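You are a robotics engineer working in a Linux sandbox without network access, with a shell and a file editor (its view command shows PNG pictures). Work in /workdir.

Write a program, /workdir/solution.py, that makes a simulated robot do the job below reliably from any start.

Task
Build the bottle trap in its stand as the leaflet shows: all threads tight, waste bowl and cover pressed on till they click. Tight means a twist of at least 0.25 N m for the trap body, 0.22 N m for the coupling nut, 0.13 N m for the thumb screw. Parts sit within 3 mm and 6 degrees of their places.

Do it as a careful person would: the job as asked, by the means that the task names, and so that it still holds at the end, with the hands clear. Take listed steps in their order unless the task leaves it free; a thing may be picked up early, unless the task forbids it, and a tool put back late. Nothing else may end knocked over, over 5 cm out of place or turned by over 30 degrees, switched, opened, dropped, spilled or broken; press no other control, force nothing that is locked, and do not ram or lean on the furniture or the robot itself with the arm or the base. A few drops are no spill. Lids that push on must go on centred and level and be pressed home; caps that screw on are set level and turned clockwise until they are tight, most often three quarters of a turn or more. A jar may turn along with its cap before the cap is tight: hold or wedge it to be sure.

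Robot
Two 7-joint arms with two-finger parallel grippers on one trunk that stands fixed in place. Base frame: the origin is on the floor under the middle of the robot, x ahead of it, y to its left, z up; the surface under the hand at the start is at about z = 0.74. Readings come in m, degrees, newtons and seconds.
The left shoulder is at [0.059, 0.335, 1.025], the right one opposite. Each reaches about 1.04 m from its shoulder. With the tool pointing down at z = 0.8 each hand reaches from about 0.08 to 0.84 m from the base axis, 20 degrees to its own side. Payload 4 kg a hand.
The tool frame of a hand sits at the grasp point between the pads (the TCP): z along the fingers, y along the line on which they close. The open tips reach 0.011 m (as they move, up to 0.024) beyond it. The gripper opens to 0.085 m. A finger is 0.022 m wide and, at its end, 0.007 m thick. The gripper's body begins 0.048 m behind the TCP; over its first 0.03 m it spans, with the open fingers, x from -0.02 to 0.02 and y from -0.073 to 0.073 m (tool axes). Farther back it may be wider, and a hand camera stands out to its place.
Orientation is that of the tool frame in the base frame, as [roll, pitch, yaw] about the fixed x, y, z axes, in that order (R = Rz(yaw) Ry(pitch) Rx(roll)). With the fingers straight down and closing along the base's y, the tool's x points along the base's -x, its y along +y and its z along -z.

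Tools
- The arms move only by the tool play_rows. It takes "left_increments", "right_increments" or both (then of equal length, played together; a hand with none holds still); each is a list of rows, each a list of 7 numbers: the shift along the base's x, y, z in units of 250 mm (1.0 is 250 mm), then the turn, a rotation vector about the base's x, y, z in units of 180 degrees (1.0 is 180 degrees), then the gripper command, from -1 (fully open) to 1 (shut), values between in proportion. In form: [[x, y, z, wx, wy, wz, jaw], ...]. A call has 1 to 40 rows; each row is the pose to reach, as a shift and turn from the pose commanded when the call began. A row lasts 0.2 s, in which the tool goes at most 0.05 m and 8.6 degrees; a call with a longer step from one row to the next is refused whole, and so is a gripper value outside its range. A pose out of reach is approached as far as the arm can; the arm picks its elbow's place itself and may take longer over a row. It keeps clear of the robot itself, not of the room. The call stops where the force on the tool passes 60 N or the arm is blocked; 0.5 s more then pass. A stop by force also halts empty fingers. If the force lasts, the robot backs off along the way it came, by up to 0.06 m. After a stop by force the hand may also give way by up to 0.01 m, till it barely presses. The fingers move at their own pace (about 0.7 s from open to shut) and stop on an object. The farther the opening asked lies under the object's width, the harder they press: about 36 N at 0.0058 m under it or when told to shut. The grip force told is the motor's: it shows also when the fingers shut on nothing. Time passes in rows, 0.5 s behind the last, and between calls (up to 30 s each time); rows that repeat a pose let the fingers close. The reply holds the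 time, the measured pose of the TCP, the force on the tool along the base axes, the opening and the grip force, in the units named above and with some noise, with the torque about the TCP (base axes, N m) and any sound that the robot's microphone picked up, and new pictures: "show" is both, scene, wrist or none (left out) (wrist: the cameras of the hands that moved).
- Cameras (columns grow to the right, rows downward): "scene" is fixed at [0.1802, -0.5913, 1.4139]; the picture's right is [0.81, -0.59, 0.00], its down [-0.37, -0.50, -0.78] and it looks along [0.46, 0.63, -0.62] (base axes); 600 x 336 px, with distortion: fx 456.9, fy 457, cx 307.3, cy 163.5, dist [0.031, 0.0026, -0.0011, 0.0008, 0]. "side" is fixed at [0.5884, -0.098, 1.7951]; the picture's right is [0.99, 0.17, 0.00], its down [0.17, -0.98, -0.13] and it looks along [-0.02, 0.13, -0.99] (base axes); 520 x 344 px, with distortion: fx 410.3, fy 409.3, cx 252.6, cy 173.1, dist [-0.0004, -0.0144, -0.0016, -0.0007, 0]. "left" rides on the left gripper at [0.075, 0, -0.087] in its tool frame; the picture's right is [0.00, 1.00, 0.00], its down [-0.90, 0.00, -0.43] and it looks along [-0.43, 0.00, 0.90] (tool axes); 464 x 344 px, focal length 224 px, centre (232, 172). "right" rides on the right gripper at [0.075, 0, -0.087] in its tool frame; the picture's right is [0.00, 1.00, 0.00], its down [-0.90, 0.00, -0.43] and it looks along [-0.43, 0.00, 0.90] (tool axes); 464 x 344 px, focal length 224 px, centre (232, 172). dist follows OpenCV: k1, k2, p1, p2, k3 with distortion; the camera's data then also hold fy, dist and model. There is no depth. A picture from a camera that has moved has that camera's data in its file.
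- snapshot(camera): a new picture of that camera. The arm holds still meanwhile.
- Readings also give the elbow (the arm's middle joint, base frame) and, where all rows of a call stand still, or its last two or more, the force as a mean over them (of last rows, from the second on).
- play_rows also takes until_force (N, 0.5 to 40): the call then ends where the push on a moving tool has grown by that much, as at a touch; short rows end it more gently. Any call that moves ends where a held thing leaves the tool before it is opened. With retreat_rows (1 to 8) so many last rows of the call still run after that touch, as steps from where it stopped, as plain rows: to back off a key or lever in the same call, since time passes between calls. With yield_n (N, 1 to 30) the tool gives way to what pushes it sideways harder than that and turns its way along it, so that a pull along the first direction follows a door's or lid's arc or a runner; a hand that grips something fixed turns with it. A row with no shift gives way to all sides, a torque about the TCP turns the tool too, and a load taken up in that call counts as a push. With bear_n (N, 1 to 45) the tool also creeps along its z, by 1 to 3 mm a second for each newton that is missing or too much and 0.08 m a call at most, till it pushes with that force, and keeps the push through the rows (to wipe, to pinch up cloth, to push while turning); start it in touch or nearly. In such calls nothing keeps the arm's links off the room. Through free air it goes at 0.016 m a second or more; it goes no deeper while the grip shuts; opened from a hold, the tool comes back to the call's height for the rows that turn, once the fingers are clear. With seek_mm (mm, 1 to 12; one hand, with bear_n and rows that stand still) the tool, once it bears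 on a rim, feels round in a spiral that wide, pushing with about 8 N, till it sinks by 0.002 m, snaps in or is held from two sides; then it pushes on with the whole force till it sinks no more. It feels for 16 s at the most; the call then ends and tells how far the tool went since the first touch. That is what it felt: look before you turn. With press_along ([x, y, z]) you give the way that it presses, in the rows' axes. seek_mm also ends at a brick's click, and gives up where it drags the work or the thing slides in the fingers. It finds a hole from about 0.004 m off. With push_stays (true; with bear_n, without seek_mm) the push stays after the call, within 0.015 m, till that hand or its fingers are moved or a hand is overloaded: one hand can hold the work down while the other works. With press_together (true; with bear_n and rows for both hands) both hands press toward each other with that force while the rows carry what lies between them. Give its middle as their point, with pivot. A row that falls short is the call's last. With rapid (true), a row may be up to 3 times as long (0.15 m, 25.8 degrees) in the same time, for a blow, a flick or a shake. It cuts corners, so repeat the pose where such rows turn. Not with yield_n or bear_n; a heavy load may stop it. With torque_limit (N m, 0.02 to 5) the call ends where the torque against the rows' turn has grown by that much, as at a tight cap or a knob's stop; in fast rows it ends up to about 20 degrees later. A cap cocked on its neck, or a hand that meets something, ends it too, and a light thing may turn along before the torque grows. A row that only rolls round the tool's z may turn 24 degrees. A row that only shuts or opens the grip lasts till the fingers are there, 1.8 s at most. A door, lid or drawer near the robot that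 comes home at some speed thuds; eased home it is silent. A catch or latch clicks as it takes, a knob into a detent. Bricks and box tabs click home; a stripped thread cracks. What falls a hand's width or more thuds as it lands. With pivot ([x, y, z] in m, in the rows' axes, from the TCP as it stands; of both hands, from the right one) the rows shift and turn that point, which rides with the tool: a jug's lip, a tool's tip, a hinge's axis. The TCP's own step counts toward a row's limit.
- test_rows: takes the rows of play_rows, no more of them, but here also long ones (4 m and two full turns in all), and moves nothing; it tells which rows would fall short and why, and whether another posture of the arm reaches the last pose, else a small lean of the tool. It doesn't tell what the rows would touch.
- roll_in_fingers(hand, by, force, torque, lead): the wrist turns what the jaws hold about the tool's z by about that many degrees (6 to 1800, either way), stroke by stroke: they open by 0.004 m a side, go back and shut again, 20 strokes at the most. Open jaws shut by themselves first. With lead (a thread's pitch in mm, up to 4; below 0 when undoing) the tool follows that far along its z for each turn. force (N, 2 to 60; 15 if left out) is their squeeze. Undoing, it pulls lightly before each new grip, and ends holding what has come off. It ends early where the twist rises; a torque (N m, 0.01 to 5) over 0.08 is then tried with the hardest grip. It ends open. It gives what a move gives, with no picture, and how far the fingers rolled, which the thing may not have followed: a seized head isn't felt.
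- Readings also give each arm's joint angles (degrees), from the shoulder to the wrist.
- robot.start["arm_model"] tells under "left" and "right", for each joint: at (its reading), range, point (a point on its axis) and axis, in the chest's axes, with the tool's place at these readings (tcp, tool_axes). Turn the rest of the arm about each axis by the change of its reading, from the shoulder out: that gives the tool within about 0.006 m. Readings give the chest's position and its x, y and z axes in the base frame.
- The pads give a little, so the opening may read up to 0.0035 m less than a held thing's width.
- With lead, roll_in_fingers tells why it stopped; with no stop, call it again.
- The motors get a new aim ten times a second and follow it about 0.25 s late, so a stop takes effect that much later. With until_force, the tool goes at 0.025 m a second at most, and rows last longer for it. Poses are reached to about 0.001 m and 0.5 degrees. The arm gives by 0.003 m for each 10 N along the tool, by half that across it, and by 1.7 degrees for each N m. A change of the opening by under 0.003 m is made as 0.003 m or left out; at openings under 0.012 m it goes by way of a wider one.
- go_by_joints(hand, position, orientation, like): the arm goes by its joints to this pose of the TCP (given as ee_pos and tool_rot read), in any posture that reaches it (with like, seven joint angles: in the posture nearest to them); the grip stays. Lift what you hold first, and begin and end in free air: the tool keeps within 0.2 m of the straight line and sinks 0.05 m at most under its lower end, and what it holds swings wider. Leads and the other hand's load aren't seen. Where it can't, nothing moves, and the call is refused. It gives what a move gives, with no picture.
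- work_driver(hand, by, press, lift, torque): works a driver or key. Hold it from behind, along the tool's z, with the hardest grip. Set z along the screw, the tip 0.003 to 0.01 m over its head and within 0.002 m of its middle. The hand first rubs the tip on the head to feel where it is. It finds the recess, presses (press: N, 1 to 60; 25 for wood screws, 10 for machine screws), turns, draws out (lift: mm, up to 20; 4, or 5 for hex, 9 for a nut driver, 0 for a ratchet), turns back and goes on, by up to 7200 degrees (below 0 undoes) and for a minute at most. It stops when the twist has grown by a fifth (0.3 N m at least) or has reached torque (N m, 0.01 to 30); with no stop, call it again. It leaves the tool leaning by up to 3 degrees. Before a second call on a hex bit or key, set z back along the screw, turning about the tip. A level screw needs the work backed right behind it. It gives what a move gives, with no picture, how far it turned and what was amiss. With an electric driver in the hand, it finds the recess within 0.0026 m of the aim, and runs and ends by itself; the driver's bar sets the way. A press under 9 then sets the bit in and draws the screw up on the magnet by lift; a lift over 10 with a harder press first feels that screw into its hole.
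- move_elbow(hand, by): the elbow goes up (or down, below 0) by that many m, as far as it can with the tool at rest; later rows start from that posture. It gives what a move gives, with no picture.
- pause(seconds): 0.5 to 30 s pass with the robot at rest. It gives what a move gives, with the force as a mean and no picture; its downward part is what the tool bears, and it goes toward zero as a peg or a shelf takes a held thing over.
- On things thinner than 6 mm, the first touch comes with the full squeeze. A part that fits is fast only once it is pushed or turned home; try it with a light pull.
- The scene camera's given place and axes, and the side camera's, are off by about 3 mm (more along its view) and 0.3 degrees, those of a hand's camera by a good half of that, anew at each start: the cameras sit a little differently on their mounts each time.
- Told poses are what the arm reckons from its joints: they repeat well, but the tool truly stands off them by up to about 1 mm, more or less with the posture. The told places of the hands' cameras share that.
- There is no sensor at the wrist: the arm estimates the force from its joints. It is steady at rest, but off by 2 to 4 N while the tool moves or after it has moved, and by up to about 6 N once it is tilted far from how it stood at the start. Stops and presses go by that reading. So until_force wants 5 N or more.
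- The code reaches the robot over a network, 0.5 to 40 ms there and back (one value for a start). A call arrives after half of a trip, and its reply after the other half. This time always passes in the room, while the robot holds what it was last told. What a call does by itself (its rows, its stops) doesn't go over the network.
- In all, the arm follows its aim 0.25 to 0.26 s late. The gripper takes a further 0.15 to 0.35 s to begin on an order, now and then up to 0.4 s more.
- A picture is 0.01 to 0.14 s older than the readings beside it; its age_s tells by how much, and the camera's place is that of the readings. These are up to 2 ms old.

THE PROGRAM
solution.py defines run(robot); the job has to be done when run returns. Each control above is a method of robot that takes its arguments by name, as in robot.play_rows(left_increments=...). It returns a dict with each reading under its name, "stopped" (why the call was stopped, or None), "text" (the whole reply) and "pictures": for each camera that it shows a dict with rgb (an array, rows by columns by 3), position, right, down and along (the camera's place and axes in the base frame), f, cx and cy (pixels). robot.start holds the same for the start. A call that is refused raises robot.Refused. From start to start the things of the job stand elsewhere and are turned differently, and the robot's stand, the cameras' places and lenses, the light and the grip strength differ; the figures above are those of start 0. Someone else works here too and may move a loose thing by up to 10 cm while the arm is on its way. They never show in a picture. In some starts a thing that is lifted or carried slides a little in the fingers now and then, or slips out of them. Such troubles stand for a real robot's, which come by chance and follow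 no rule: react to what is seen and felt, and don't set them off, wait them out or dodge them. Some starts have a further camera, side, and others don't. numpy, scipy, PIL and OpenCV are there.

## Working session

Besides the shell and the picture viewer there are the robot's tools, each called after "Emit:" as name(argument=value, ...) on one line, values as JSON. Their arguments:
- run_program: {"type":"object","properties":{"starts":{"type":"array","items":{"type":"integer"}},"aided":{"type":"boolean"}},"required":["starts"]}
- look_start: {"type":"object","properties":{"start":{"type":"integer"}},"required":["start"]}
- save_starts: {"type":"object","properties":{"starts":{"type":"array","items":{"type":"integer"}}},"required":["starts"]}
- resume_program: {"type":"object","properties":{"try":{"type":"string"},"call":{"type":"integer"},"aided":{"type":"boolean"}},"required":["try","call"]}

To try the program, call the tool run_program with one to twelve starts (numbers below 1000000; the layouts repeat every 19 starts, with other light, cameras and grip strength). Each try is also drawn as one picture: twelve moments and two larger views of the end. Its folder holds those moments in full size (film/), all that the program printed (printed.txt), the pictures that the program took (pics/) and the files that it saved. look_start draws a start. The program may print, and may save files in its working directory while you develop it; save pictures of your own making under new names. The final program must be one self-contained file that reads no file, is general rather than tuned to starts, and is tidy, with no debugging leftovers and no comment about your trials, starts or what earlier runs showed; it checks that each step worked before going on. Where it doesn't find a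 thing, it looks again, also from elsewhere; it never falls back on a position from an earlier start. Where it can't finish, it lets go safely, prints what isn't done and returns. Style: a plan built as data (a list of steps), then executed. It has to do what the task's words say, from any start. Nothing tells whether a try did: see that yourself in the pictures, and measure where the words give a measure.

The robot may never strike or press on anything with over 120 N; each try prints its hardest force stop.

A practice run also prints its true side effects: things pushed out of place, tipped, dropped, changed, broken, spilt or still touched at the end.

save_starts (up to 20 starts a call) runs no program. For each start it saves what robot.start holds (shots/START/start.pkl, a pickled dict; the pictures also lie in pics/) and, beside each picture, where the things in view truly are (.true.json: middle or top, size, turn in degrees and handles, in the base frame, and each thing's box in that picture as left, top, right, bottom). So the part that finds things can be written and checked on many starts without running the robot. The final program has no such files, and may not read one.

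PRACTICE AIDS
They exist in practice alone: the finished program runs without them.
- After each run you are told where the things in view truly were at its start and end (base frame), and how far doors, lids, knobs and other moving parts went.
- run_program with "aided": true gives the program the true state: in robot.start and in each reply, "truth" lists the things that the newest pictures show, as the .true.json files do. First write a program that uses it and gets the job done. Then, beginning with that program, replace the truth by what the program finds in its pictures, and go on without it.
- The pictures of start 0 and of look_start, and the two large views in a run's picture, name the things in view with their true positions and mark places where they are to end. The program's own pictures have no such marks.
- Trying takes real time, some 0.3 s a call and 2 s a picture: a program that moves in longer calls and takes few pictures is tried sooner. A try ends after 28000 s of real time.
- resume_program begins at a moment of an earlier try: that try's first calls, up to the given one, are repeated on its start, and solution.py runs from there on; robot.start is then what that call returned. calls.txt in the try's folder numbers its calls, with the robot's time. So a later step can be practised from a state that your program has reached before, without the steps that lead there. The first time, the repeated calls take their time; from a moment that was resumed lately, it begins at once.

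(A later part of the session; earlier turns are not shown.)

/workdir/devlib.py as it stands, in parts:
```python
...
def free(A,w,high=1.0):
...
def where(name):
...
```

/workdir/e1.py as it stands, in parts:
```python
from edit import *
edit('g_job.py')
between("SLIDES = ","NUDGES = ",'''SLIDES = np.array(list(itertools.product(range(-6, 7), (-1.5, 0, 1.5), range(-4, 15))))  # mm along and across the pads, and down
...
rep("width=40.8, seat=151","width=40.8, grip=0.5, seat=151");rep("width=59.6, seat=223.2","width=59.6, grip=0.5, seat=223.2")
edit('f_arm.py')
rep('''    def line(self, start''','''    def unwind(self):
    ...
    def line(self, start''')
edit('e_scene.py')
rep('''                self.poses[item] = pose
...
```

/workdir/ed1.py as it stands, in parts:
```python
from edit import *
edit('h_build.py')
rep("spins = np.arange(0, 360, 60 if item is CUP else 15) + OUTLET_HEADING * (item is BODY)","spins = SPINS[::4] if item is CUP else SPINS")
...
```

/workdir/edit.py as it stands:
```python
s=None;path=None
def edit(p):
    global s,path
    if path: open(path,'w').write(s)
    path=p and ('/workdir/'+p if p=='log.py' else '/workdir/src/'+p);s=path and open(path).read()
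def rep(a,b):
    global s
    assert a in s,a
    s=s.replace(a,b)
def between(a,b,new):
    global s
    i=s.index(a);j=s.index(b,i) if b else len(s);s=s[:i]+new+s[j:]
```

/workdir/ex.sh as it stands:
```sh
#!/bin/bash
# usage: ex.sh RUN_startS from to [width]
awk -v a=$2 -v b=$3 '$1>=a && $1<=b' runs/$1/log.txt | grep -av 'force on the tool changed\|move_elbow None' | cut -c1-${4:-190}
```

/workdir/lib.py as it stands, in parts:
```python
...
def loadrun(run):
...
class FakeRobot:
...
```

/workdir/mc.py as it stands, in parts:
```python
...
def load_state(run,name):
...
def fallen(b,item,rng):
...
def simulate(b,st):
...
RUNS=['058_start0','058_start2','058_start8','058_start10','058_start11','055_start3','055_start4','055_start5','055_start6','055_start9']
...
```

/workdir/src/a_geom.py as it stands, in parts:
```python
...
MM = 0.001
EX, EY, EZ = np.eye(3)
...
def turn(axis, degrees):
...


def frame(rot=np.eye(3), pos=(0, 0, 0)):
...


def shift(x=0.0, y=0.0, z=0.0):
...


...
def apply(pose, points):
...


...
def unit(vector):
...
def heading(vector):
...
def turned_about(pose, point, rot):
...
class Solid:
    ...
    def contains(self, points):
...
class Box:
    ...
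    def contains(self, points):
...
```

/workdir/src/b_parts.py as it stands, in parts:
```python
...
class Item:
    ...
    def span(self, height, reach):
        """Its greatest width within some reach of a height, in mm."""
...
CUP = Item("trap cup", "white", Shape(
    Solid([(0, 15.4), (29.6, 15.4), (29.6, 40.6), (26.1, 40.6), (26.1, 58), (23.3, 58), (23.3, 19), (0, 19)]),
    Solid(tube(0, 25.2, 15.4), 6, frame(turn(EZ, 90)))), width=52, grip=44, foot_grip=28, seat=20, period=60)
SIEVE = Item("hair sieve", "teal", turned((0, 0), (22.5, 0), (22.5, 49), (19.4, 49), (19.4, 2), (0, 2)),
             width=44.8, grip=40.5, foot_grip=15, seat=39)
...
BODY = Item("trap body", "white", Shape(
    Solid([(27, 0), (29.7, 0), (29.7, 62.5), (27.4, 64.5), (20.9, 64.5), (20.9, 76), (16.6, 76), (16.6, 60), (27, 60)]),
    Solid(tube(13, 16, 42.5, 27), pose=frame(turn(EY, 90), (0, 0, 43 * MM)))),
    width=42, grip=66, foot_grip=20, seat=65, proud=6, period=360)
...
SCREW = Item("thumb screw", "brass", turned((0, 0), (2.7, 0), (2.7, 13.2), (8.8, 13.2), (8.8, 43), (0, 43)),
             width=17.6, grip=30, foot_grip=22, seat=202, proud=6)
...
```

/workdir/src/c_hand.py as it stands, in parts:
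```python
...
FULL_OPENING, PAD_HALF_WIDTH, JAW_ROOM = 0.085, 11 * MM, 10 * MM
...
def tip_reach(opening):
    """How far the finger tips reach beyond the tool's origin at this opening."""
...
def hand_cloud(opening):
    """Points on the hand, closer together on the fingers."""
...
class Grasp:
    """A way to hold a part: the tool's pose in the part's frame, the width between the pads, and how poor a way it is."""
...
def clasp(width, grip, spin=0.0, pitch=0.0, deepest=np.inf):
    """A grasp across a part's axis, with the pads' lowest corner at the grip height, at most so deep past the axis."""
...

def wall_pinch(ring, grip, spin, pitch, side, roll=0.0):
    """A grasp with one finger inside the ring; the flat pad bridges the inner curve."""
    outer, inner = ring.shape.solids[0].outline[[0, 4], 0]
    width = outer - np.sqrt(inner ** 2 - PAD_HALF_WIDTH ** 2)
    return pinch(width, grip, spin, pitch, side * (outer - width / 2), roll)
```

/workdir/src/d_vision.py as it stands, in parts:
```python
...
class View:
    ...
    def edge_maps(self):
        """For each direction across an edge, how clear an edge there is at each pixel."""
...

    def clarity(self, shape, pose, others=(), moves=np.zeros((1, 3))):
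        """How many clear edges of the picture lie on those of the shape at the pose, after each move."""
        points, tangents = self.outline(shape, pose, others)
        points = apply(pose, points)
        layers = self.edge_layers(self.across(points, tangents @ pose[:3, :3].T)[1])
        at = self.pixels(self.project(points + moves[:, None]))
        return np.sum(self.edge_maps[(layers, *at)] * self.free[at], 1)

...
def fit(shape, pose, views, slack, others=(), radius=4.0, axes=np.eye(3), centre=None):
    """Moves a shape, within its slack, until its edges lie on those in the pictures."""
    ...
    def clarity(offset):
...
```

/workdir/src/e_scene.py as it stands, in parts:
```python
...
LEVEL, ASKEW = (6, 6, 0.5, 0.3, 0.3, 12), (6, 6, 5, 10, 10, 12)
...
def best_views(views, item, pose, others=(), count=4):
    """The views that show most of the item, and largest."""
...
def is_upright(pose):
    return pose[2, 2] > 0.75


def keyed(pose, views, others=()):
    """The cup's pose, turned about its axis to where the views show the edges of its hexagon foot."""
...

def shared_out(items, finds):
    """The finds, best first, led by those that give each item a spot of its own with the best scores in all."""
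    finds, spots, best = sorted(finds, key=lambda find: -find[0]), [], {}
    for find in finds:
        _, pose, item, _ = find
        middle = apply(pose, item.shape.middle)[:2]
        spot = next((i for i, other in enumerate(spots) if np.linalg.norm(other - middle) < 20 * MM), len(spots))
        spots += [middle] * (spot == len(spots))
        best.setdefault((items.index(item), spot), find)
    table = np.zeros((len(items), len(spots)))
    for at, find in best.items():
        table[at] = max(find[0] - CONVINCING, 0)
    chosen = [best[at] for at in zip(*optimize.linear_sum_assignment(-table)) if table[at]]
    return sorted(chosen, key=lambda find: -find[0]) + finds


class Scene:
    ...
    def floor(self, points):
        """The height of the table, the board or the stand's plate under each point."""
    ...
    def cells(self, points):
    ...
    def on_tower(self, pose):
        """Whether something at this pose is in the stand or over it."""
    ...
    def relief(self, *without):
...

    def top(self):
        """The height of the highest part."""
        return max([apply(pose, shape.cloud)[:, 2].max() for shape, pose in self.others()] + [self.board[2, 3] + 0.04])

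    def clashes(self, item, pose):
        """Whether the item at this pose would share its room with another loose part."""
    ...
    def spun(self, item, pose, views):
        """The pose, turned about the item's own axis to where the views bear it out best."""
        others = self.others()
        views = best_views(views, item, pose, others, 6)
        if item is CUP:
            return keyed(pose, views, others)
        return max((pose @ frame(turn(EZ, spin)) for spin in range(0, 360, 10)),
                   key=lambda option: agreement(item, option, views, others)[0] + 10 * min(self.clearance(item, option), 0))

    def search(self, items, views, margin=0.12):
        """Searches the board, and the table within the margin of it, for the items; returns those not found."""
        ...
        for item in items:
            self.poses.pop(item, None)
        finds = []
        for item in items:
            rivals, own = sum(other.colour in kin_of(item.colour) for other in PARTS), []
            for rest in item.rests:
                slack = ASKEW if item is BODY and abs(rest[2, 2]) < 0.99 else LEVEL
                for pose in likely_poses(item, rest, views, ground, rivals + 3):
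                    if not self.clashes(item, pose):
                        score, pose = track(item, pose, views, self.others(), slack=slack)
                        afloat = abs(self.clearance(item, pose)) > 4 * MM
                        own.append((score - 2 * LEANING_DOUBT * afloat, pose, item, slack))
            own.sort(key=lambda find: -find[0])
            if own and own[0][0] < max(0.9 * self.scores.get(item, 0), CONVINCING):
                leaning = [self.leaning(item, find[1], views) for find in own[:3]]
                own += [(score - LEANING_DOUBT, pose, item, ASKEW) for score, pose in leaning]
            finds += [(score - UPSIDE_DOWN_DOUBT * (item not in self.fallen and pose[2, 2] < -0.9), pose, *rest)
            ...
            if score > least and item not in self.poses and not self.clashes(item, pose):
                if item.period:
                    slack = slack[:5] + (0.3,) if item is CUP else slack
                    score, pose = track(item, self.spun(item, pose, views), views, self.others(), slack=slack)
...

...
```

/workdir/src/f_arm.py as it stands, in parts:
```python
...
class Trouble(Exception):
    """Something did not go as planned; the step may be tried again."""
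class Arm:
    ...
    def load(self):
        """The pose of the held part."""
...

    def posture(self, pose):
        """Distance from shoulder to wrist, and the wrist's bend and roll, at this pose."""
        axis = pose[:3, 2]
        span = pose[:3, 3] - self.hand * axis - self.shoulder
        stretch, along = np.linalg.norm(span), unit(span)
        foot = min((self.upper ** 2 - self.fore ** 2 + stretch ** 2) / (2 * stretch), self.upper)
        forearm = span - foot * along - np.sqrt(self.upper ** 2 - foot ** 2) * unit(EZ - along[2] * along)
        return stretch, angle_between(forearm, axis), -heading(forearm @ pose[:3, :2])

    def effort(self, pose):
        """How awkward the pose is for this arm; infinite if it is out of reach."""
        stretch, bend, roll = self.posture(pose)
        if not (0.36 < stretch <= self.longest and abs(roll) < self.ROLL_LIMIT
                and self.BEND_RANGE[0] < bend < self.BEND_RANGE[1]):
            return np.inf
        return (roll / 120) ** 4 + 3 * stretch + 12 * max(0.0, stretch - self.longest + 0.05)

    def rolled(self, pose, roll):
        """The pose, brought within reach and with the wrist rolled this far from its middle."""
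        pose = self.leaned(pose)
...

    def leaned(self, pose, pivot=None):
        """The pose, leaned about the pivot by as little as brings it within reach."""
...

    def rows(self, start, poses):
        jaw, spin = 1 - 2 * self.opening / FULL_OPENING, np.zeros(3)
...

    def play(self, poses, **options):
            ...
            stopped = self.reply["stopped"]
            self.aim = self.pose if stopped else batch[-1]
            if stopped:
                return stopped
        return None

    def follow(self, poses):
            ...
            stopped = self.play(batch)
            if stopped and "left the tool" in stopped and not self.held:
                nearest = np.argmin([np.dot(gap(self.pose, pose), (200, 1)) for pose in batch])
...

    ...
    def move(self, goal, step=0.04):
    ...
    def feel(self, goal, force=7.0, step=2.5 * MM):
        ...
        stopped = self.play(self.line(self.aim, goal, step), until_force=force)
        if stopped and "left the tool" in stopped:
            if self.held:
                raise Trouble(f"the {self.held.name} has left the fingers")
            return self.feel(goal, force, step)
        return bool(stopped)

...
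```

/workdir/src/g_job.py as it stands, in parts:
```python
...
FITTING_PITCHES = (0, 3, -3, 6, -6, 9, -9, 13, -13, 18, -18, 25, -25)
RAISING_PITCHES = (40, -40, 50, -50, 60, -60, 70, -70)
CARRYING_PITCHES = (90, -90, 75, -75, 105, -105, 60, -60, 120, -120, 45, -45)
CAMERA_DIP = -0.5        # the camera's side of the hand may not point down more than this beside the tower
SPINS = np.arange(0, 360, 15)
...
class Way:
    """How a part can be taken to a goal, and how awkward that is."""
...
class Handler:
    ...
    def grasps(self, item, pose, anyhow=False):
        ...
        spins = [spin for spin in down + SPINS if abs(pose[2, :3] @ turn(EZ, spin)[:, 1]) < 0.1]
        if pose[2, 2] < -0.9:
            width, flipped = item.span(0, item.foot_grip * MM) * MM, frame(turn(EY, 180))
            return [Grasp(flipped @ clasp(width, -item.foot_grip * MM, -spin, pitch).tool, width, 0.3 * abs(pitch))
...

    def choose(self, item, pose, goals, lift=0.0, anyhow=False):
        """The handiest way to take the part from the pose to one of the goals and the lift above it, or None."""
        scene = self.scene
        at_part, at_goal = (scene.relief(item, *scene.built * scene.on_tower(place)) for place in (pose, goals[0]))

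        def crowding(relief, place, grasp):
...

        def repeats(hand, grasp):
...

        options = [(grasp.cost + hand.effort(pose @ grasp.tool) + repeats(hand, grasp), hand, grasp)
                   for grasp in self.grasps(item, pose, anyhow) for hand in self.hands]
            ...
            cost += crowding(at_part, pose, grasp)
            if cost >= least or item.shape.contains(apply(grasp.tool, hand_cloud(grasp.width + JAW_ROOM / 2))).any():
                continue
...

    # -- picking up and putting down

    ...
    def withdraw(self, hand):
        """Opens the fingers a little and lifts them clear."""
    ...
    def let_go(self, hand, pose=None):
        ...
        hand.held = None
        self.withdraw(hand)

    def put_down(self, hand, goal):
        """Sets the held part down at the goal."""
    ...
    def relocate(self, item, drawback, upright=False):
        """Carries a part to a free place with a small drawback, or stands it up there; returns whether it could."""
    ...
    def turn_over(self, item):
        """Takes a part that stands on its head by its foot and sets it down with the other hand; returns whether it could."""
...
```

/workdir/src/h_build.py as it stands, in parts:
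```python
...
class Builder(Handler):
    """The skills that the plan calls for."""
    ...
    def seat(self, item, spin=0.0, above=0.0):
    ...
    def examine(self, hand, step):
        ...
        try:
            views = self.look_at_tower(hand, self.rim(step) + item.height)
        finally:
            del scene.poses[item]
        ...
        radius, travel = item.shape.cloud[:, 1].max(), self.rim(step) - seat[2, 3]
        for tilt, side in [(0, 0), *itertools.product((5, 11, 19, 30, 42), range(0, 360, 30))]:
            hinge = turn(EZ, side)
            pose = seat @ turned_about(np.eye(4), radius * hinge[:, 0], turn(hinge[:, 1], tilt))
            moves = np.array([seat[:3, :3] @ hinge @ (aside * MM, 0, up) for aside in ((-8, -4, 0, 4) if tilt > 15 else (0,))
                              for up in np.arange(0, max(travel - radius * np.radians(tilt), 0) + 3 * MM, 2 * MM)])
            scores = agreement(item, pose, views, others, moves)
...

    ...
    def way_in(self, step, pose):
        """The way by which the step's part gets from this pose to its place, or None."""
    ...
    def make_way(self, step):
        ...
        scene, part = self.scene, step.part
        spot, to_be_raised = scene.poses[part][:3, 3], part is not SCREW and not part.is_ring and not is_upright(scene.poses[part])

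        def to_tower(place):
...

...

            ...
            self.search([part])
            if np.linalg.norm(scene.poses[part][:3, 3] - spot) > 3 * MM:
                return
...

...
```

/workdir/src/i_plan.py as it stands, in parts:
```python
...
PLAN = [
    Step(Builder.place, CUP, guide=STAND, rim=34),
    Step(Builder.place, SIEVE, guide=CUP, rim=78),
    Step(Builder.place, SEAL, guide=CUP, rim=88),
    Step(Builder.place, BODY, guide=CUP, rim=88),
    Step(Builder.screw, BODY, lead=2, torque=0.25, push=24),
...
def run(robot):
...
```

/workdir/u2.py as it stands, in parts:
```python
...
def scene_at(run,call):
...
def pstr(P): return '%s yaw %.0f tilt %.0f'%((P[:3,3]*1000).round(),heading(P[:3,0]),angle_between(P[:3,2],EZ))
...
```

View /workdir/v/a.png

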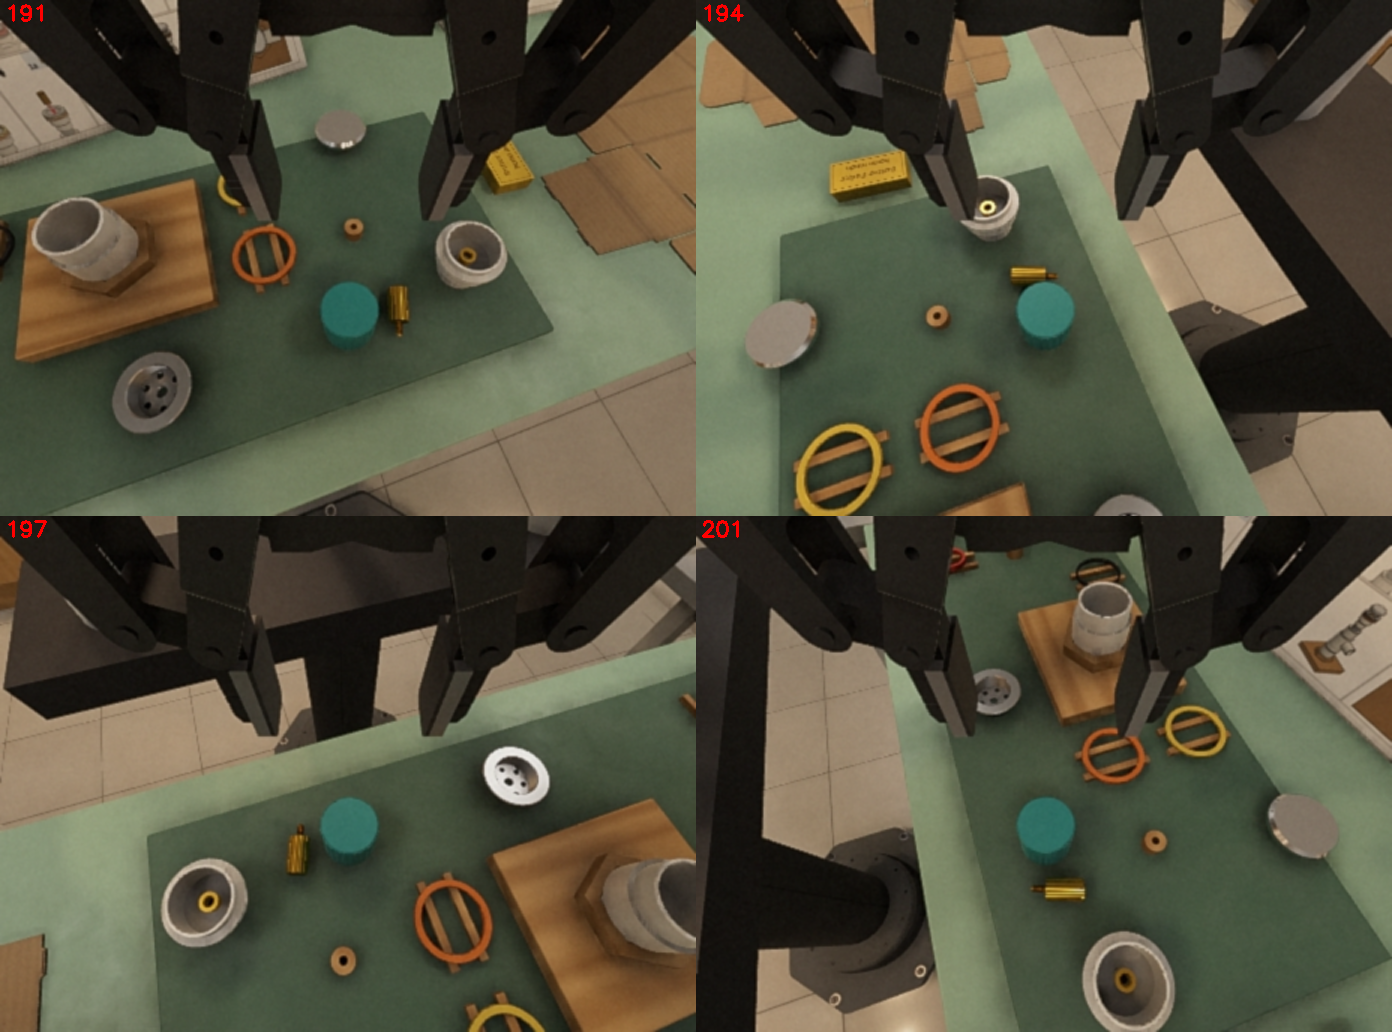

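```bash
cd /workdir; cat > ed2.py <<'E'
from edit import *
edit('d_vision.py')
rep('''    def clarity(self, shape, pose, others=(), moves=np.zeros((1, 3))):
        """How many clear edges of the picture lie on those of the shape at the pose, after each move."""''',
'''    def clarity(self, shape, pose, others=(), moves=np.zeros((1, 3)), toll=0.0):
        """How many clear edges of the picture lie on the shape's, after each move, less a toll for each one expected."""''')
rep("np.sum(self.edge_maps[(layers, *at)] * self.free[at], 1)","np.sum((self.edge_maps[(layers, *at)] - toll) * self.free[at], 1)")
edit('e_scene.py')
rep('''def shared_out(''','''def open_end_up(pose, views, others):
    """The sieve's pose, or the same end for end, whichever has its mouth where the views show one."""
    options = [fit(SIEVE.shape, pose @ flip, views, LEVEL, others) for flip in (np.eye(4), frame(turn(EX, 180), EZ * SIEVE.height))]
    return max(options, key=lambda option: sum(view.clarity(SIEVE.shape, option, others, toll=0.3)[0] for view in views))


def shared_out(''')
rep('''        """The pose, turned about the item's own axis to where the views bear it out best."""
        others = self.others()
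        views = best_views(views, item, pose, others, 6)
        if item is CUP:
            return keyed(pose, views, others)''','''        """The pose, turned within the item's outline to where the views bear it out best."""
        others = self.others()
        views = best_views(views, item, pose, others, 6)
        if item is not BODY:
            return (keyed if item is CUP else mouthed)(pose, views, others)''')
rep("def open_end_up(","def mouthed(")
rep("                if item.period:\n","                if item in (CUP, SIEVE, BODY):\n")
rep('''                    if not self.clashes(item, pose):
                        score''','''                    if not self.clashes(item, pose) and not self.backdrop[self.cells(apply(pose, item.shape.middle))]:
                        score''')
rep('''    def top(self):
        """The height of the highest part."""
        return max([apply(pose, shape.cloud)[:, 2].max() for shape, pose in self.others()] + [self.board[2, 3] + 0.04])''',
'''    def top(self, *without):
        """The height of the highest part."""
        return max([apply(pose, shape.cloud)[:, 2].max() for shape, pose in self.others(*without)] + [self.board[2, 3] + 0.04])''')
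edit('f_arm.py')
rep('''            self.aim = self.pose if stopped else batch[-1]
            if stopped:
''','''            self.aim = self.pose if stopped else batch[-1]
            if stopped and "left the tool" in stopped and self.held:
                raise Trouble(f"the {self.held.name} has left the fingers")
            if stopped:
''')
rep('''"left the tool" in stopped and not self.held:''','''"left the tool" in stopped:''')
rep('''            if self.held:
                raise Trouble(f"the {self.held.name} has left the fingers")
            return self.feel''','''            return self.feel''')
edit('c_hand.py')
rep('''def wall_pinch(''','''def end_pinch(length, spin, past_axis, aside, side):
    """A grasp with a finger on each end of a part, coming from the side that lies opposite to the spin heading."""
    tips = frame(np.transpose([side * EY, side * EZ, EX]), (past_axis, aside, length / 2))
    return Grasp(frame(turn(EZ, spin)) @ tips @ shift(z=-tip_reach(length)), length)


def wall_pinch(''')
edit('g_job.py')
between('''        if pose[2, 2] < -0.9:
            width, flipped''','''    def choose(''','''        pitches = FITTING_PITCHES + (35, -35, 45, -45) * anyhow
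        if pose[2, 2] < -0.9:
            width, flipped = item.span(0, item.foot_grip * MM) * MM, frame(turn(EY, 180))
            return [Grasp(flipped @ clasp(width, -item.foot_grip * MM, -spin, pitch).tool, width, 0.3 * abs(pitch))
                    for pitch in (pitches if anyhow else pitches[:7]) for spin in spins]
        grasps = [replace(clasp(width, grip, spin, pitch), cost=0.15 * abs(pitch))
                  for pitch in pitches for spin in spins if is_upright(pose)]
        if pose[2, 2] > 0.97 or not (anyhow or item in (BODY, SCREW)):
            return grasps

        def depth_below(height):
            point = apply(pose, EZ * height)
            return point[2] - (self.scene.top(item) if self.scene.on_tower(pose) else self.scene.floor(point)) - 2 * MM

        holds = [(width, grip - item.proud * MM, 0), (width, grip, 0.5)]
        if anyhow:
            holds += [(item.span(middle, 12 * MM) * MM, middle - PAD_HALF_WIDTH, 20 * abs(middle - item.height / 2))
                      for middle in np.arange(0, item.height + 2 * MM, 4 * MM)
                      if item.span(middle, 12 * MM) < item.span(middle, 5 * MM) + 1]
        for width, height, cost in holds:
            grasps += [replace(clasp(width, height, down + 180 * (pitch < 0), pitch, depth_below(height + PAD_HALF_WIDTH)),
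                               cost=cost + 0.03 * abs(abs(pitch) - (90 if anyhow else 45)))
                       for pitch in (CARRYING_PITCHES if anyhow else RAISING_PITCHES)]
        if anyhow and abs(pose[2, 2]) < 0.4 and item.height + JAW_ROOM < FULL_OPENING:
            grasps += [replace(end_pinch(item.height, down + lean, 3 * MM, aside * MM, side),
                               cost=2 + 0.03 * abs(lean) + 0.1 * abs(aside))
                       for lean in (0, 20, -20, 40, -40) for aside in (0, 3.5, -3.5, 7, -7) for side in (1, -1)]
        return grasps

''')
rep('''        options = [(grasp.cost + hand.effort''','''        def snags(grasp):
            fingers = apply(grasp.tool, hand_cloud(grasp.width + JAW_ROOM / 2))
            fingers = fingers[np.linalg.norm(fingers - item.shape.middle, axis=1) < item.shape.reach + 0.02]
            return any(item.shape.contains(fingers + height * place[2, :3]).any()
                       for height in np.arange(0, item.height, 6 * MM) for place in (pose, goals[0]))

        options = [(grasp.cost + hand.effort''')
rep("if cost >= least or item.shape.contains(apply(grasp.tool, hand_cloud(grasp.width + JAW_ROOM / 2))).any():","if cost >= least or snags(grasp):")
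rep('''        at_part, at_goal = (scene.relief(item, *scene.built * scene.on_tower(place)) for place in (pose, goals[0]))''',
'''        at_part, at_goal = (scene.relief(item, *scene.built * (scene.on_tower(place) and is_upright(place)))
                            for place in (pose, goals[0]))''')
edit('h_build.py')
rep('''        try:
            views = self.look_at_tower''','''        try:
            self.withdraw(hand)
            views = self.look_at_tower''')
rep('''        for tilt, side in [(0, 0), *itertools.product((5, 11, 19, 30, 42), range(0, 360, 30))]:
            hinge = turn(EZ, side)
            pose = seat @ turned_about(np.eye(4), radius * hinge[:, 0], turn(hinge[:, 1], tilt))
            moves = np.array([seat[:3, :3] @ hinge @ (aside * MM, 0, up) for aside in ((-8, -4, 0, 4) if tilt > 15 else (0,))
''','''        tilts = (5, 11, 19, 30, 42) + (57, 73, 90, 123) * (item is SCREW)
        for tilt, side in [(0, 0), *itertools.product(tilts, range(0, 360, 30))]:
            hinge = turn(EZ, side)
            pose = seat @ turned_about(np.eye(4), radius * hinge[:, 0], turn(hinge[:, 1], tilt))
            asides = np.arange(4 * MM, -9 * MM - 0.6 * item.height * np.hypot(*pose[:2, 2]), -4 * MM) if tilt > 15 else (0,)
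            moves = np.array([seat[:3, :3] @ hinge @ (aside, 0, up) for aside in asides
''')
rep('''        spot, to_be_raised = scene.poses[part][:3, 3], part is not SCREW and not part.is_ring and not is_upright(scene.poses[part])
''','''        spot = apply(scene.poses[part], part.shape.middle)
        to_be_raised = part is not SCREW and not part.is_ring and not is_upright(scene.poses[part])
''')
rep("if np.linalg.norm(scene.poses[part][:3, 3] - spot) > 3 * MM:","if np.linalg.norm(apply(scene.poses[part], part.shape.middle) - spot) > 3 * MM:")
edit(None)
E
python ed2.py; grep -n "def make_way" -A36 src/h_build.py | tail -22; (time python mc.py cup,sieve,pipe 8) 2>&1 | cut -c1-150
```

```text
154-
155-        if scene.poses[part][2, 2] < -0.9:
156-            if self.turn_over(part):
157-                return
158-        elif (to_be_raised and self.relocate(part, to_tower, upright=True)
159-              or self.relocate(part, to_its_foot if to_be_raised else to_tower)):
160-            return
161-        if not scene.on_tower(scene.poses[part]):
162-            self.search([part])
163-            if np.linalg.norm(apply(scene.poses[part], part.shape.middle) - spot) > 3 * MM:
164-                return
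165-        for item in sorted((item for item in scene.poses if item is not part and item not in scene.built), key=distance):
166-            if distance(item) < 0.15 and self.relocate(
167-                    item, lambda place: 0 if np.linalg.norm(place[:3, 3] - spot) > 0.19 else np.inf):
168-                return
169-        raise Trouble(f"no hand can get at the {part.name}")
170-
171-    def fetch(self, step):
172-        """Picks the step's part up; returns the hand and the part's place in the stand's frame."""
173-        item, scene = step.part, self.scene
174-        for _ in range(6):
175-            way = self.way_in(step, scene.poses[item])
Traceback (most recent call last):
  File "/workdir/mc.py", line 52, in <module>
    ok,ev=simulate(b,st);out.append((ok,len(ev)))
          ~~~~~~~~^^^^^^
  File "/workdir/mc.py", line 41, in simulate
    try: b.fetch(st);return True,ev
         ~~~~~~~^^^^
  File "/workdir/src/h_build.py", line 175, in fetch
    way = self.way_in(step, scene.poses[item])
  File "/workdir/src/h_build.py", line 137, in way_in
    return self.choose(item, pose, goals, self.rim(step) + 8 * MM - goals[0][2, 3])
           ~~~~~~~~~~~^^^^^^^^^^^^^^^^^^^^^^^^^^^^^^^^^^^^^^^^^^^^^^^^^^^^^^^^^^^^^
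  File "/workdir/src/g_job.py", line 236, in choose
    at_part, at_goal = (scene.relief(item, *scene.built * (scene.on_tower(place) and is_upright(place)))
    ^^^^^^^^^^^^^^^^
  File "/workdir/src/g_job.py", line 236, in <genexpr>
    at_part, at_goal = (scene.relief(item, *scene.built * (scene.on_tower(place) and is_upright(place)))
                                            ~~~~~~~~~~~~^~~~~~~~~~~~~~~~~~~~~~~~~~~~~~~~~~~~~~~~~~~~~~~
TypeError: can't multiply sequence by non-int of type 'numpy.bool'

real	0m0.536s
user	0m0.695s
sys	0m0.040s
```

```bash
cd /workdir; cat > ed2.py <<'E'
from edit import *
edit('e_scene.py')
rep("return pose[2, 2] > 0.75","return bool(pose[2, 2] > 0.75)")
edit('h_build.py')
between('''        spot = apply(scene.poses[part], part.shape.middle)''','''        if not scene.on_tower(scene.poses[part]):''','''        pose, spot = scene.poses[part], apply(scene.poses[part], part.shape.middle)

        def to_tower(place):
            return getattr(self.way_in(step, place), "cost", np.inf)

        def to_its_foot(place):
            foot = (*apply(place, part.shape.middle)[:2], scene.board[2, 3])
            goals = [frame(turn(EZ, spin), foot) for spin in SPINS[::2]]
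            return getattr(self.choose(part, place, goals, anyhow=True), "cost", np.inf)

        def to_be_lifted(place):
            return getattr(self.choose(part, place, [place]), "cost", np.inf)

        def distance(item):
            return np.linalg.norm(apply(scene.poses[item], item.shape.samples) - spot, axis=1).min()

        if pose[2, 2] < -0.9:
            moved = self.turn_over(part) or self.relocate(part, to_be_lifted)
        elif part is SCREW or part.is_ring or is_upright(pose):
            moved = self.relocate(part, to_tower)
        else:
            moved = self.relocate(part, to_tower, upright=True) or self.relocate(part, to_its_foot)
        if moved:
            return
''')
rep("if not scene.on_tower(scene.poses[part]):\n            self.search([part])","if not scene.on_tower(pose):\n            self.search([part])")
edit(None)
E
python ed2.py; (python mc.py 'trap cup,sieve,dip' 10 > /tmp/m1.txt 2>&1 &) ; timeout 570 python mc.py nut,bowl,screw 10 2>&1 | cut -c1-150; cat /tmp/m1.txt | cut -c1-150
```

```text
coupling nut ok 10/10 picks [0 1 7 2] 433s
   waste bowl 1 False lean 2 axis 78 [491. -21. 778.] tower 118 3s ['waste gasket', 'fibre washer']
```

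```bash
cd /workdir; cat /tmp/m1.txt | cut -c1-150; pkill -f mc.py; cat > u3.py <<'E'
from mc import *
import cProfile,pstats
name,seed=sys.argv[1],int(sys.argv[2])
rng=np.random.default_rng(seed);b,st=load_state(RUNS[seed%len(RUNS)],name)
P,tilt=fallen(b,st.part,rng);b.scene.poses[st.part]=P
cProfile.run('print(simulate(b,st))','/tmp/p');pstats.Stats('/tmp/p').sort_stats('cumtime').print_stats(22)
E
timeout 300 python u3.py 'coupling nut' 1 | cut -c1-150 | grep -v '^$'
```

```text
(True, [('pick', 'coupling nut', 'left', 45, 51), ('pick', 'coupling nut', 'left', 0, 51)])
Sun Dec 27 03:54:15 2026    /tmp/p
         31587680 function calls (31207974 primitive calls) in 39.477 seconds
   Ordered by: cumulative time
   List reduced from 184 to 22 due to restriction <22>
   ncalls  tottime  percall  cumtime  percall filename:lineno(function)
        1    0.000    0.000   39.514   39.514 {built-in method builtins.exec}
        1    0.000    0.000   39.514   39.514 <string>:1(<module>)
        1    0.000    0.000   39.514   39.514 /workdir/mc.py:35(simulate)
        1    0.000    0.000   39.514   39.514 /workdir/src/h_build.py:176(fetch)
       84    0.386    0.005   39.431    0.469 /workdir/src/g_job.py:233(choose)
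        1    0.000    0.000   39.019   39.019 /workdir/src/h_build.py:139(make_way)
        1    0.000    0.000   39.019   39.019 /workdir/src/g_job.py:365(relocate)
       82    0.014    0.000   38.914    0.475 /workdir/src/h_build.py:132(way_in)
85728/2699    0.060    0.000   38.460    0.014 {built-in method builtins.sorted}
       81    0.000    0.000   38.458    0.475 /workdir/src/g_job.py:372(<genexpr>)
       81    0.000    0.000   38.457    0.475 /workdir/src/g_job.py:371(<genexpr>)
       80    0.001    0.000   38.420    0.480 /workdir/src/h_build.py:144(to_tower)
   406378    0.620    0.000   24.908    0.000 /workdir/src/f_arm.py:69(effort)
548761/252084    0.252    0.000   24.806    0.000 {built-in method builtins.max}
   532731    1.252    0.000   24.615    0.000 /workdir/src/g_job.py:264(<genexpr>)
   406378    4.855    0.000   24.161    0.000 /workdir/src/f_arm.py:60(posture)
  1625516    4.321    0.000   12.648    0.000 /workdir/src/a_geom.py:43(unit)
   406380    1.809    0.000   10.072    0.000 /workdir/src/a_geom.py:47(angle_between)
     7535    0.358    0.000    6.831    0.001 /workdir/src/g_job.py:247(snags)
     7898    0.024    0.000    5.594    0.001 {built-in method builtins.any}
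    82591    0.580    0.000    5.570    0.000 /workdir/src/g_job.py:250(<genexpr>)
```

```bash
cd /workdir; cat > ed2.py <<'E'
from edit import *
edit('f_arm.py')
between('''    def posture(self, pose):''','''    def rolled(''','''    def posture(self, pose):
        """Distance from shoulder to wrist, and the wrist's bend and roll, at this pose or at each of a stack of them."""
        span = pose[..., :3, 3] - self.hand * pose[..., :3, 2] - self.shoulder
        stretch, along = np.linalg.norm(span, axis=-1, keepdims=True), unit(span)
        foot = np.clip((self.upper ** 2 - self.fore ** 2 + stretch ** 2) / (2 * stretch), -self.upper, self.upper)
        forearm = span - foot * along - np.sqrt(self.upper ** 2 - foot ** 2) * unit(EZ - along[..., 2:] * along)
        x, y, z = np.einsum("...i,...ij->j...", forearm, pose[..., :3, :3])
        return stretch[..., 0] * 1, np.degrees(np.arctan2(np.hypot(x, y), z)), -np.degrees(np.arctan2(y, x))

    def effort(self, pose):
        """How awkward the pose, or each of a stack, is for this arm; infinite if it is out of reach."""
        stretch, bend, roll = self.posture(pose)
        reached = ((0.36 < stretch) & (stretch <= self.longest) & (abs(roll) < self.ROLL_LIMIT)
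                   & (self.BEND_RANGE[0] < bend) & (bend < self.BEND_RANGE[1]))
        return (roll / 120) ** 4 + 3 * stretch + 12 * np.maximum(stretch - self.longest + 0.05, 0) + np.where(reached, 0, np.inf)

''')
rep("stretch[..., 0] * 1,","np.linalg.norm(span, axis=-1),")
edit('g_job.py')
between('''        options = [(grasp.cost + hand.effort''','''    # -- picking up and''','''        grasps = [grasp for grasp in self.grasps(item, pose, anyhow) if grasp.tool[2, 0] > CAMERA_DIP or not scene.on_tower(goals[0])]
        tools, ends = np.reshape([grasp.tool for grasp in grasps], (-1, 4, 4)), np.array([goals, shift(z=lift) @ goals])
        options = [(grasp.cost + effort + repeats(hand, grasp), hand, grasp)
                   for hand in self.hands for grasp, effort in zip(grasps, hand.effort(pose @ tools))]
        best, least = None, np.inf
        for cost, hand, grasp in sorted(options, key=lambda option: option[0]):
            if cost >= least:
                break
            efforts = hand.effort(ends @ grasp.tool).max(0)
            cost += crowding(at_part, pose, grasp) if cost + efforts.min() < least else 0
            if cost + efforts.min() >= least or snags(grasp):
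                continue
            for index in np.argsort(efforts)[:40]:
                total = cost + efforts[index]
                total += crowding(at_goal, goals[index], grasp) if total < least else 0
                if total < least:
                    best, least = Way(total, hand, grasp, goals[index]), total
        return best

''')
edit(None)
E
python ed2.py; timeout 300 python u3.py 'coupling nut' 1 | cut -c1-150 | grep -v '^$' | head -24
```

```text
(True, [('pick', 'coupling nut', 'left', 45, 51), ('pick', 'coupling nut', 'left', 0, 51)])
Sun Dec 27 03:54:32 2026    /tmp/p
         1972045 function calls (1970684 primitive calls) in 3.213 seconds
   Ordered by: cumulative time
   List reduced from 188 to 22 due to restriction <22>
   ncalls  tottime  percall  cumtime  percall filename:lineno(function)
        1    0.000    0.000    3.249    3.249 {built-in method builtins.exec}
        1    0.000    0.000    3.249    3.249 <string>:1(<module>)
        1    0.000    0.000    3.249    3.249 /workdir/mc.py:35(simulate)
        1    0.000    0.000    3.249    3.249 /workdir/src/h_build.py:176(fetch)
       84    0.102    0.001    3.165    0.038 /workdir/src/g_job.py:233(choose)
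        1    0.000    0.000    3.154    3.154 /workdir/src/h_build.py:139(make_way)
        1    0.000    0.000    3.154    3.154 /workdir/src/g_job.py:365(relocate)
       82    0.010    0.000    2.881    0.035 /workdir/src/h_build.py:132(way_in)
2602/1241    0.014    0.000    2.828    0.002 {built-in method builtins.sorted}
       81    0.000    0.000    2.827    0.035 /workdir/src/g_job.py:372(<genexpr>)
       81    0.000    0.000    2.826    0.035 /workdir/src/g_job.py:371(<genexpr>)
       80    0.001    0.000    2.788    0.035 /workdir/src/h_build.py:144(to_tower)
       84    0.043    0.001    1.502    0.018 /workdir/src/g_job.py:197(grasps)
    25512    0.298    0.000    1.212    0.000 /workdir/src/c_hand.py:51(clasp)
    10300    0.240    0.000    1.032    0.000 /workdir/src/f_arm.py:69(effort)
    10300    0.348    0.000    0.783    0.000 /workdir/src/f_arm.py:60(posture)
    80784    0.571    0.000    0.586    0.000 /workdir/src/a_geom.py:17(turn)
    25512    0.091    0.000    0.454    0.000 /workdir/src/c_hand.py:14(tool_rotation)
```

```bash
cd /workdir; (python mc.py 'trap cup,sieve,dip,body,seal,slip' 20 > /tmp/m1.txt 2>&1 &) ; timeout 570 python mc.py nut,bowl,screw,strainer,cover,washer,gasket 20 2>&1 | cut -c1-150; cat /tmp/m1.txt | cut -c1-150
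```

```text
pipe washer ok 20/20 picks [ 0 19  1] 6s
   coupling nut 15 False lean 0 axis 90 [702. -25. 801.] tower 70 1s ['fibre washer']
coupling nut ok 19/20 picks [ 0  3 12  4] 88s
   waste bowl 1 False lean 2 axis 78 [491. -21. 778.] tower 118 2s ['waste gasket', 'fibre washer']
   waste bowl 15 False lean 9 axis 68 [ 666. -142.  792.] tower 97 2s ['fibre washer', 'waste gasket', 'thumb screw']
   waste bowl 19 False lean 7 axis 78 [514. -64. 795.] tower 97 15s ['fibre washer', 'waste strainer']
waste bowl ok 17/20 picks [ 0  4 11  2] 77s
waste gasket ok 20/20 picks [ 0 19  1] 5s
fibre washer ok 20/20 picks [ 0 15  5] 13s
   waste strainer 5 False lean 26 axis 154 [ 544. -104.  786.] tower 107 0s ['thumb screw']
waste strainer ok 19/20 picks [ 0 15  0  4] 4s
   thumb screw 1 False lean 27 axis 91 [512.  51. 776.] tower 74 0s []
   thumb screw 9 False lean 39 axis 91 [ 575. -119.  766.] tower 121 0s ['waste cover']
   thumb screw 14 False lean 25 axis 66 [ 573. -144.  759.] tower 112 0s ['waste cover']
   thumb screw 15 False lean 11 axis 92 [ 658. -173.  766.] tower 125 0s []
   thumb screw 16 False lean 11 axis 79 [719. -58. 782.] tower 83 0s []
thumb screw ok 15/20 picks [0 6 7 2] 9s
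   waste cover 10 False lean 0 axis 180 [681.  -8. 795.] tower 74 0s []
   waste cover 16 False lean 27 axis 153 [541. -77. 785.] tower 98 0s []
waste cover ok 14/16 picks [ 0 10  0  3  1] 3s
trap cup ok 20/20 picks [ 0  3 12  4  1] 134s
```

```bash
cd /workdir; cat /tmp/m1.txt | cut -c1-150; ./ex.sh 060_start16 1175 1290 230 | grep -v 'move_elbow' | head -40
```

```text
trap cup ok 20/20 picks [ 0  3 12  4  1] 134s
1176 1628.9    check_held: in hand [ 0.  -0.9 31.8] axis [  0.05   0.17 -57.3 ] | [ 539.    79.3 1000.3] yaw 14.9 tilt 0.2 TRUE [540.  78.] yaw -44.0 tilt 0 z [1.001, 1.02]
1176 1628.9    find_tower: shown 0.27 stand 0.81 yaw -0.0/-90.0 | waste bowl 0.66 [586.9  52.1 933.7] yaw -0.0 tilt 0.0 TRUE [587.  51.] yaw 43.0 tilt 0 z [0.934, 0.982]
1186 1638.3    feel: False l [ 586.3   51.1 1003.1] F[-1.1  0.7  1.5] T[-0.05 -0.23  0.2 ] w 58.7 g 32 goal [ 586.4   51.5 1003.2] foot 971.4
1186 1638.3    let_go  part [586.8  51.7 971.4] yaw 14.8 tilt 0.2
1190 1641.4    inspect: True 0.73 [586.9  52.4 965.9] yaw 14.8 tilt 1.0 vs [586.9  52.1 966.9] TRUE [588.  51.] yaw -43.0 tilt 0 z [0.967, 0.986]
1190 1641.4  place ==== thumb screw
1190 1641.4    pick thumb screw right pitch 40 w 18 cost 3.7 posture [ 0.65 99.89 20.29] -> [ 0.51 31.47 60.41]
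1193 1652.0      SHORT r [ 475.2 -241.5 1038.2] F[-0.6 -1.5 -2.3] T[ 0.24 -0.01 -0.2 ] w 27.2 g 0 near 20 25 [ 474.1 -246.7 1038.9] gap [5.44 1.68] posture [  0.65 119.26  10.24] last [ 482.5 -190.9 1029.2] [  0.68 125.76  31.24] 
1193 1652.0  recover #### Trouble('the right hand did not arrive (it fell short)')
1196 1656.9  place ==== thumb screw
1196 1656.9    pick thumb screw right pitch 40 w 18 cost 4.7 posture [ 0.65 99.89 20.29] -> [ 0.51 31.47 60.41]
1197 1660.3      SHORT r [ 473.  -248.6 1038.8] F[-0.3 -0.2 -1.9] T[ 0.   -0.05 -0.06] w 27.2 g 0 near 7 10 [ 472.2 -260.5 1041.5] gap [12.3   1.84] posture [  0.65 117.76  27.45] last [ 482.5 -190.9 1029.2] [  0.68 125.76  31.24]
1197 1660.3  recover #### Trouble('the right hand did not arrive (it fell short)')
1200 1665.2  place ==== thumb screw
1200 1665.2    pick thumb screw right pitch 70 w 18 cost 5.2 posture [ 0.53 60.45 24.14] -> [   0.62   85.57 -120.91]
1204 1670.9      confirm: 0.70/0.72 [ 437.8 -171.8  764.8] yaw -107.9 tilt 90.0 TRUE [ 459. -180.] yaw 70.0 tilt 90 z [0.754, 0.776]
1207 1674.5      confirm: 0.72/0.72 [ 436.6 -171.4  764.9] yaw -109.6 tilt 90.0 TRUE [ 459. -180.] yaw 70.0 tilt 90 z [0.754, 0.776]
1214 1681.1      grip: r [ 476.8 -185.7  785.1] F[-0.9  0.1 -0.4] T[-0.06 -0.24  0.11] w 18.0 g 32
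1218 1690.8    ! play_rows None heard: thud
1218 1690.8    #### DROP thumb screw foot [ 572.1  -34.  1005.2] from tower 87
1219 1691.9    SHORT r [ 587.6  -44.6 1048.5] F[-0.9 -2.3 -1.6] T[ 0.47 -0.11 -0.18] w 0.0 g 25 near 28 34 [ 587.4  -44.2 1048.8] gap [0.49 0.39] posture [  0.63  93.32 -94.99] last [ 605.8  -20.7 1046.4] [   0.63   92.23 -116.64]
1219 1691.9  recover #### Trouble('the right hand did not arrive (the held thing left the tool)')
1223 1699.2  place ==== thumb screw
1223 1699.2    search ['thumb screw']
1239 1724.8    search: [('thumb screw', '[636.7 -55.4 764.8] yaw 84.6 tilt 90.0', 'TRUE [615. -53.] yaw 87.0 tilt 90 z [0.753, 0.777]')]
1239 1724.8    relocate ('thumb screw', {})
1239 1724.8    search ['thumb screw']
1251 1745.2    search: [('thumb screw', '[636.5 -54.7 764.8] yaw 85.7 tilt 90.0', 'TRUE [615. -53.] yaw 87.0 tilt 90 z [0.753, 0.777]')]
1251 1745.2    relocate ('waste cover', {})
1251 1745.2      pick waste cover right pitch 0 w 58 cost 3.6 posture [ 0.63 60.77 -2.3 ] -> [ 0.58 51.55 -6.07]
1256 1759.0        confirm: 0.71/0.78 [ 677.  -195.8  756.2] yaw 0.0 tilt 0.1 TRUE [ 678. -196.] yaw 42.0 tilt 0 z [0.756, 0.775]
1259 1761.9        confirm: 0.80/0.78 [ 677.2 -195.9  756.3] yaw 0.0 tilt 0.0 TRUE [ 678. -196.] yaw 42.0 tilt 0 z [0.756, 0.775]
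1275 1775.1        grip: r [ 677.4 -196.   785.3] F[-1.2 -0.6 -2.4] T[-0.13 -0.09  0.  ] w 57.5 g 32
1279 1779.5      check_held: in hand [-0.4  0.4 28.7] axis [  0.01   0.12 -57.3 ] | [ 627.  -245.5 1005.5] yaw 0.1 tilt 0.0 TRUE [ 628. -245.] yaw 42.0 tilt 0 z [1.005, 1.024]
1280 1781.5      ! play_rows None heard: thud
1280 1781.5      #### DROP waste cover foot [ 627.3 -245.9  886.9] from tower 301
1281 1783.0      SHORT r [ 627.5 -245.4  915.7] F[-1.1 -0.5 -1.4] T[-0.08  0.03  0.17] w 0.0 g 26 near 2 6 [ 627.7 -245.4  915.7] gap [0.22 0.12] posture [ 0.61 68.82 -6.02] last [ 627.7 -245.2  796.9] [ 0.58 53.   -5.94] q [13.8 
1281 1783.0  recover #### Trouble('the right hand did not arrive (the held thing left the tool)')
1285 1789.2  place ==== thumb screw
1285 1789.2    relocate ('thumb screw', {})
```

```bash
cd /workdir; grep -n "leaned(.*,.*)" src/*.py | grep -v "hand.move\|settle\|shift(z=max" | head; cat > ed2.py <<'E'
from edit import *
edit('f_arm.py')
between('''    def leaned(self''','''    def rows(''','''    def leaned(self, pose):
        """The pose, leaned away from the shoulder by as little as brings it within reach."""
        hinge = unit(np.cross(pose[:3, 2], pose[:3, 3] - self.shoulder))
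        for _ in range(40):
            stretch, bend, _ = self.posture(pose)
            excess = max(np.degrees((stretch - self.longest) / self.hand), (bend - self.BEND_RANGE[1]) / 2 - 1)
            if excess <= 0:
                break
            pose = turned_about(pose, pose[:3, 3], turn(hinge, excess + 0.02))
        return pose

''')
edit(None)
E
python ed2.py; cat > u4.py <<'E'
from mc import *
from u2 import scene_at,pstr
def case(run,call,name):
    S=pickle.load(open(f'/workdir/runs/{run}/states.pkl','rb'));D=[d for k,d in S.items() if k<=call][-1]
    V=loadrun(run);v=[v for v in V if v['call']>call and name in v['poses']][0]
    b=Builder(FakeRobot(D['start']));b.scene=scene_at(run,v['call'])[1];st=PLAN[D['step']]
    return b,st
if __name__=='__main__':
    b,st=case(sys.argv[1],int(sys.argv[2]),sys.argv[3]);print(pstr(b.scene.poses[st.part]),'stand',pstr(b.scene.stand));t0=time.time();print(simulate(b,st),time.time()-t0)
E
python u4.py 060_start16 1239 'thumb screw'; python u4.py 060_start12 159 'hair sieve'; cat /tmp/m1.txt | cut -c1-150
```

```text
src/f_arm.py:81:    def leaned(self, pose, pivot=None):
src/f_arm.py:158:            pose = self.leaned(blend(start, level, share))
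src/f_arm.py:190:        self.move(self.leaned(shift(z=height) @ self.aim), step)
[637. -55. 765.] yaw 85 tilt 90 stand [587.  52. 756.] yaw -0 tilt 0
(False, [('pick', 'waste cover', 'right', 0, 58)]) 0.42741894721984863
[ 516. -105.  779.] yaw 64 tilt 90 stand [585.   0. 756.] yaw 0 tilt 0
(True, [('pick', 'hair sieve', 'right', 90, 49), ('pick', 'hair sieve', 'left', 59, 45), ('pick', 'hair sieve', 'right', 0, 45)]) 28.435724020004272
trap cup ok 20/20 picks [ 0  3 12  4  1] 134s
```

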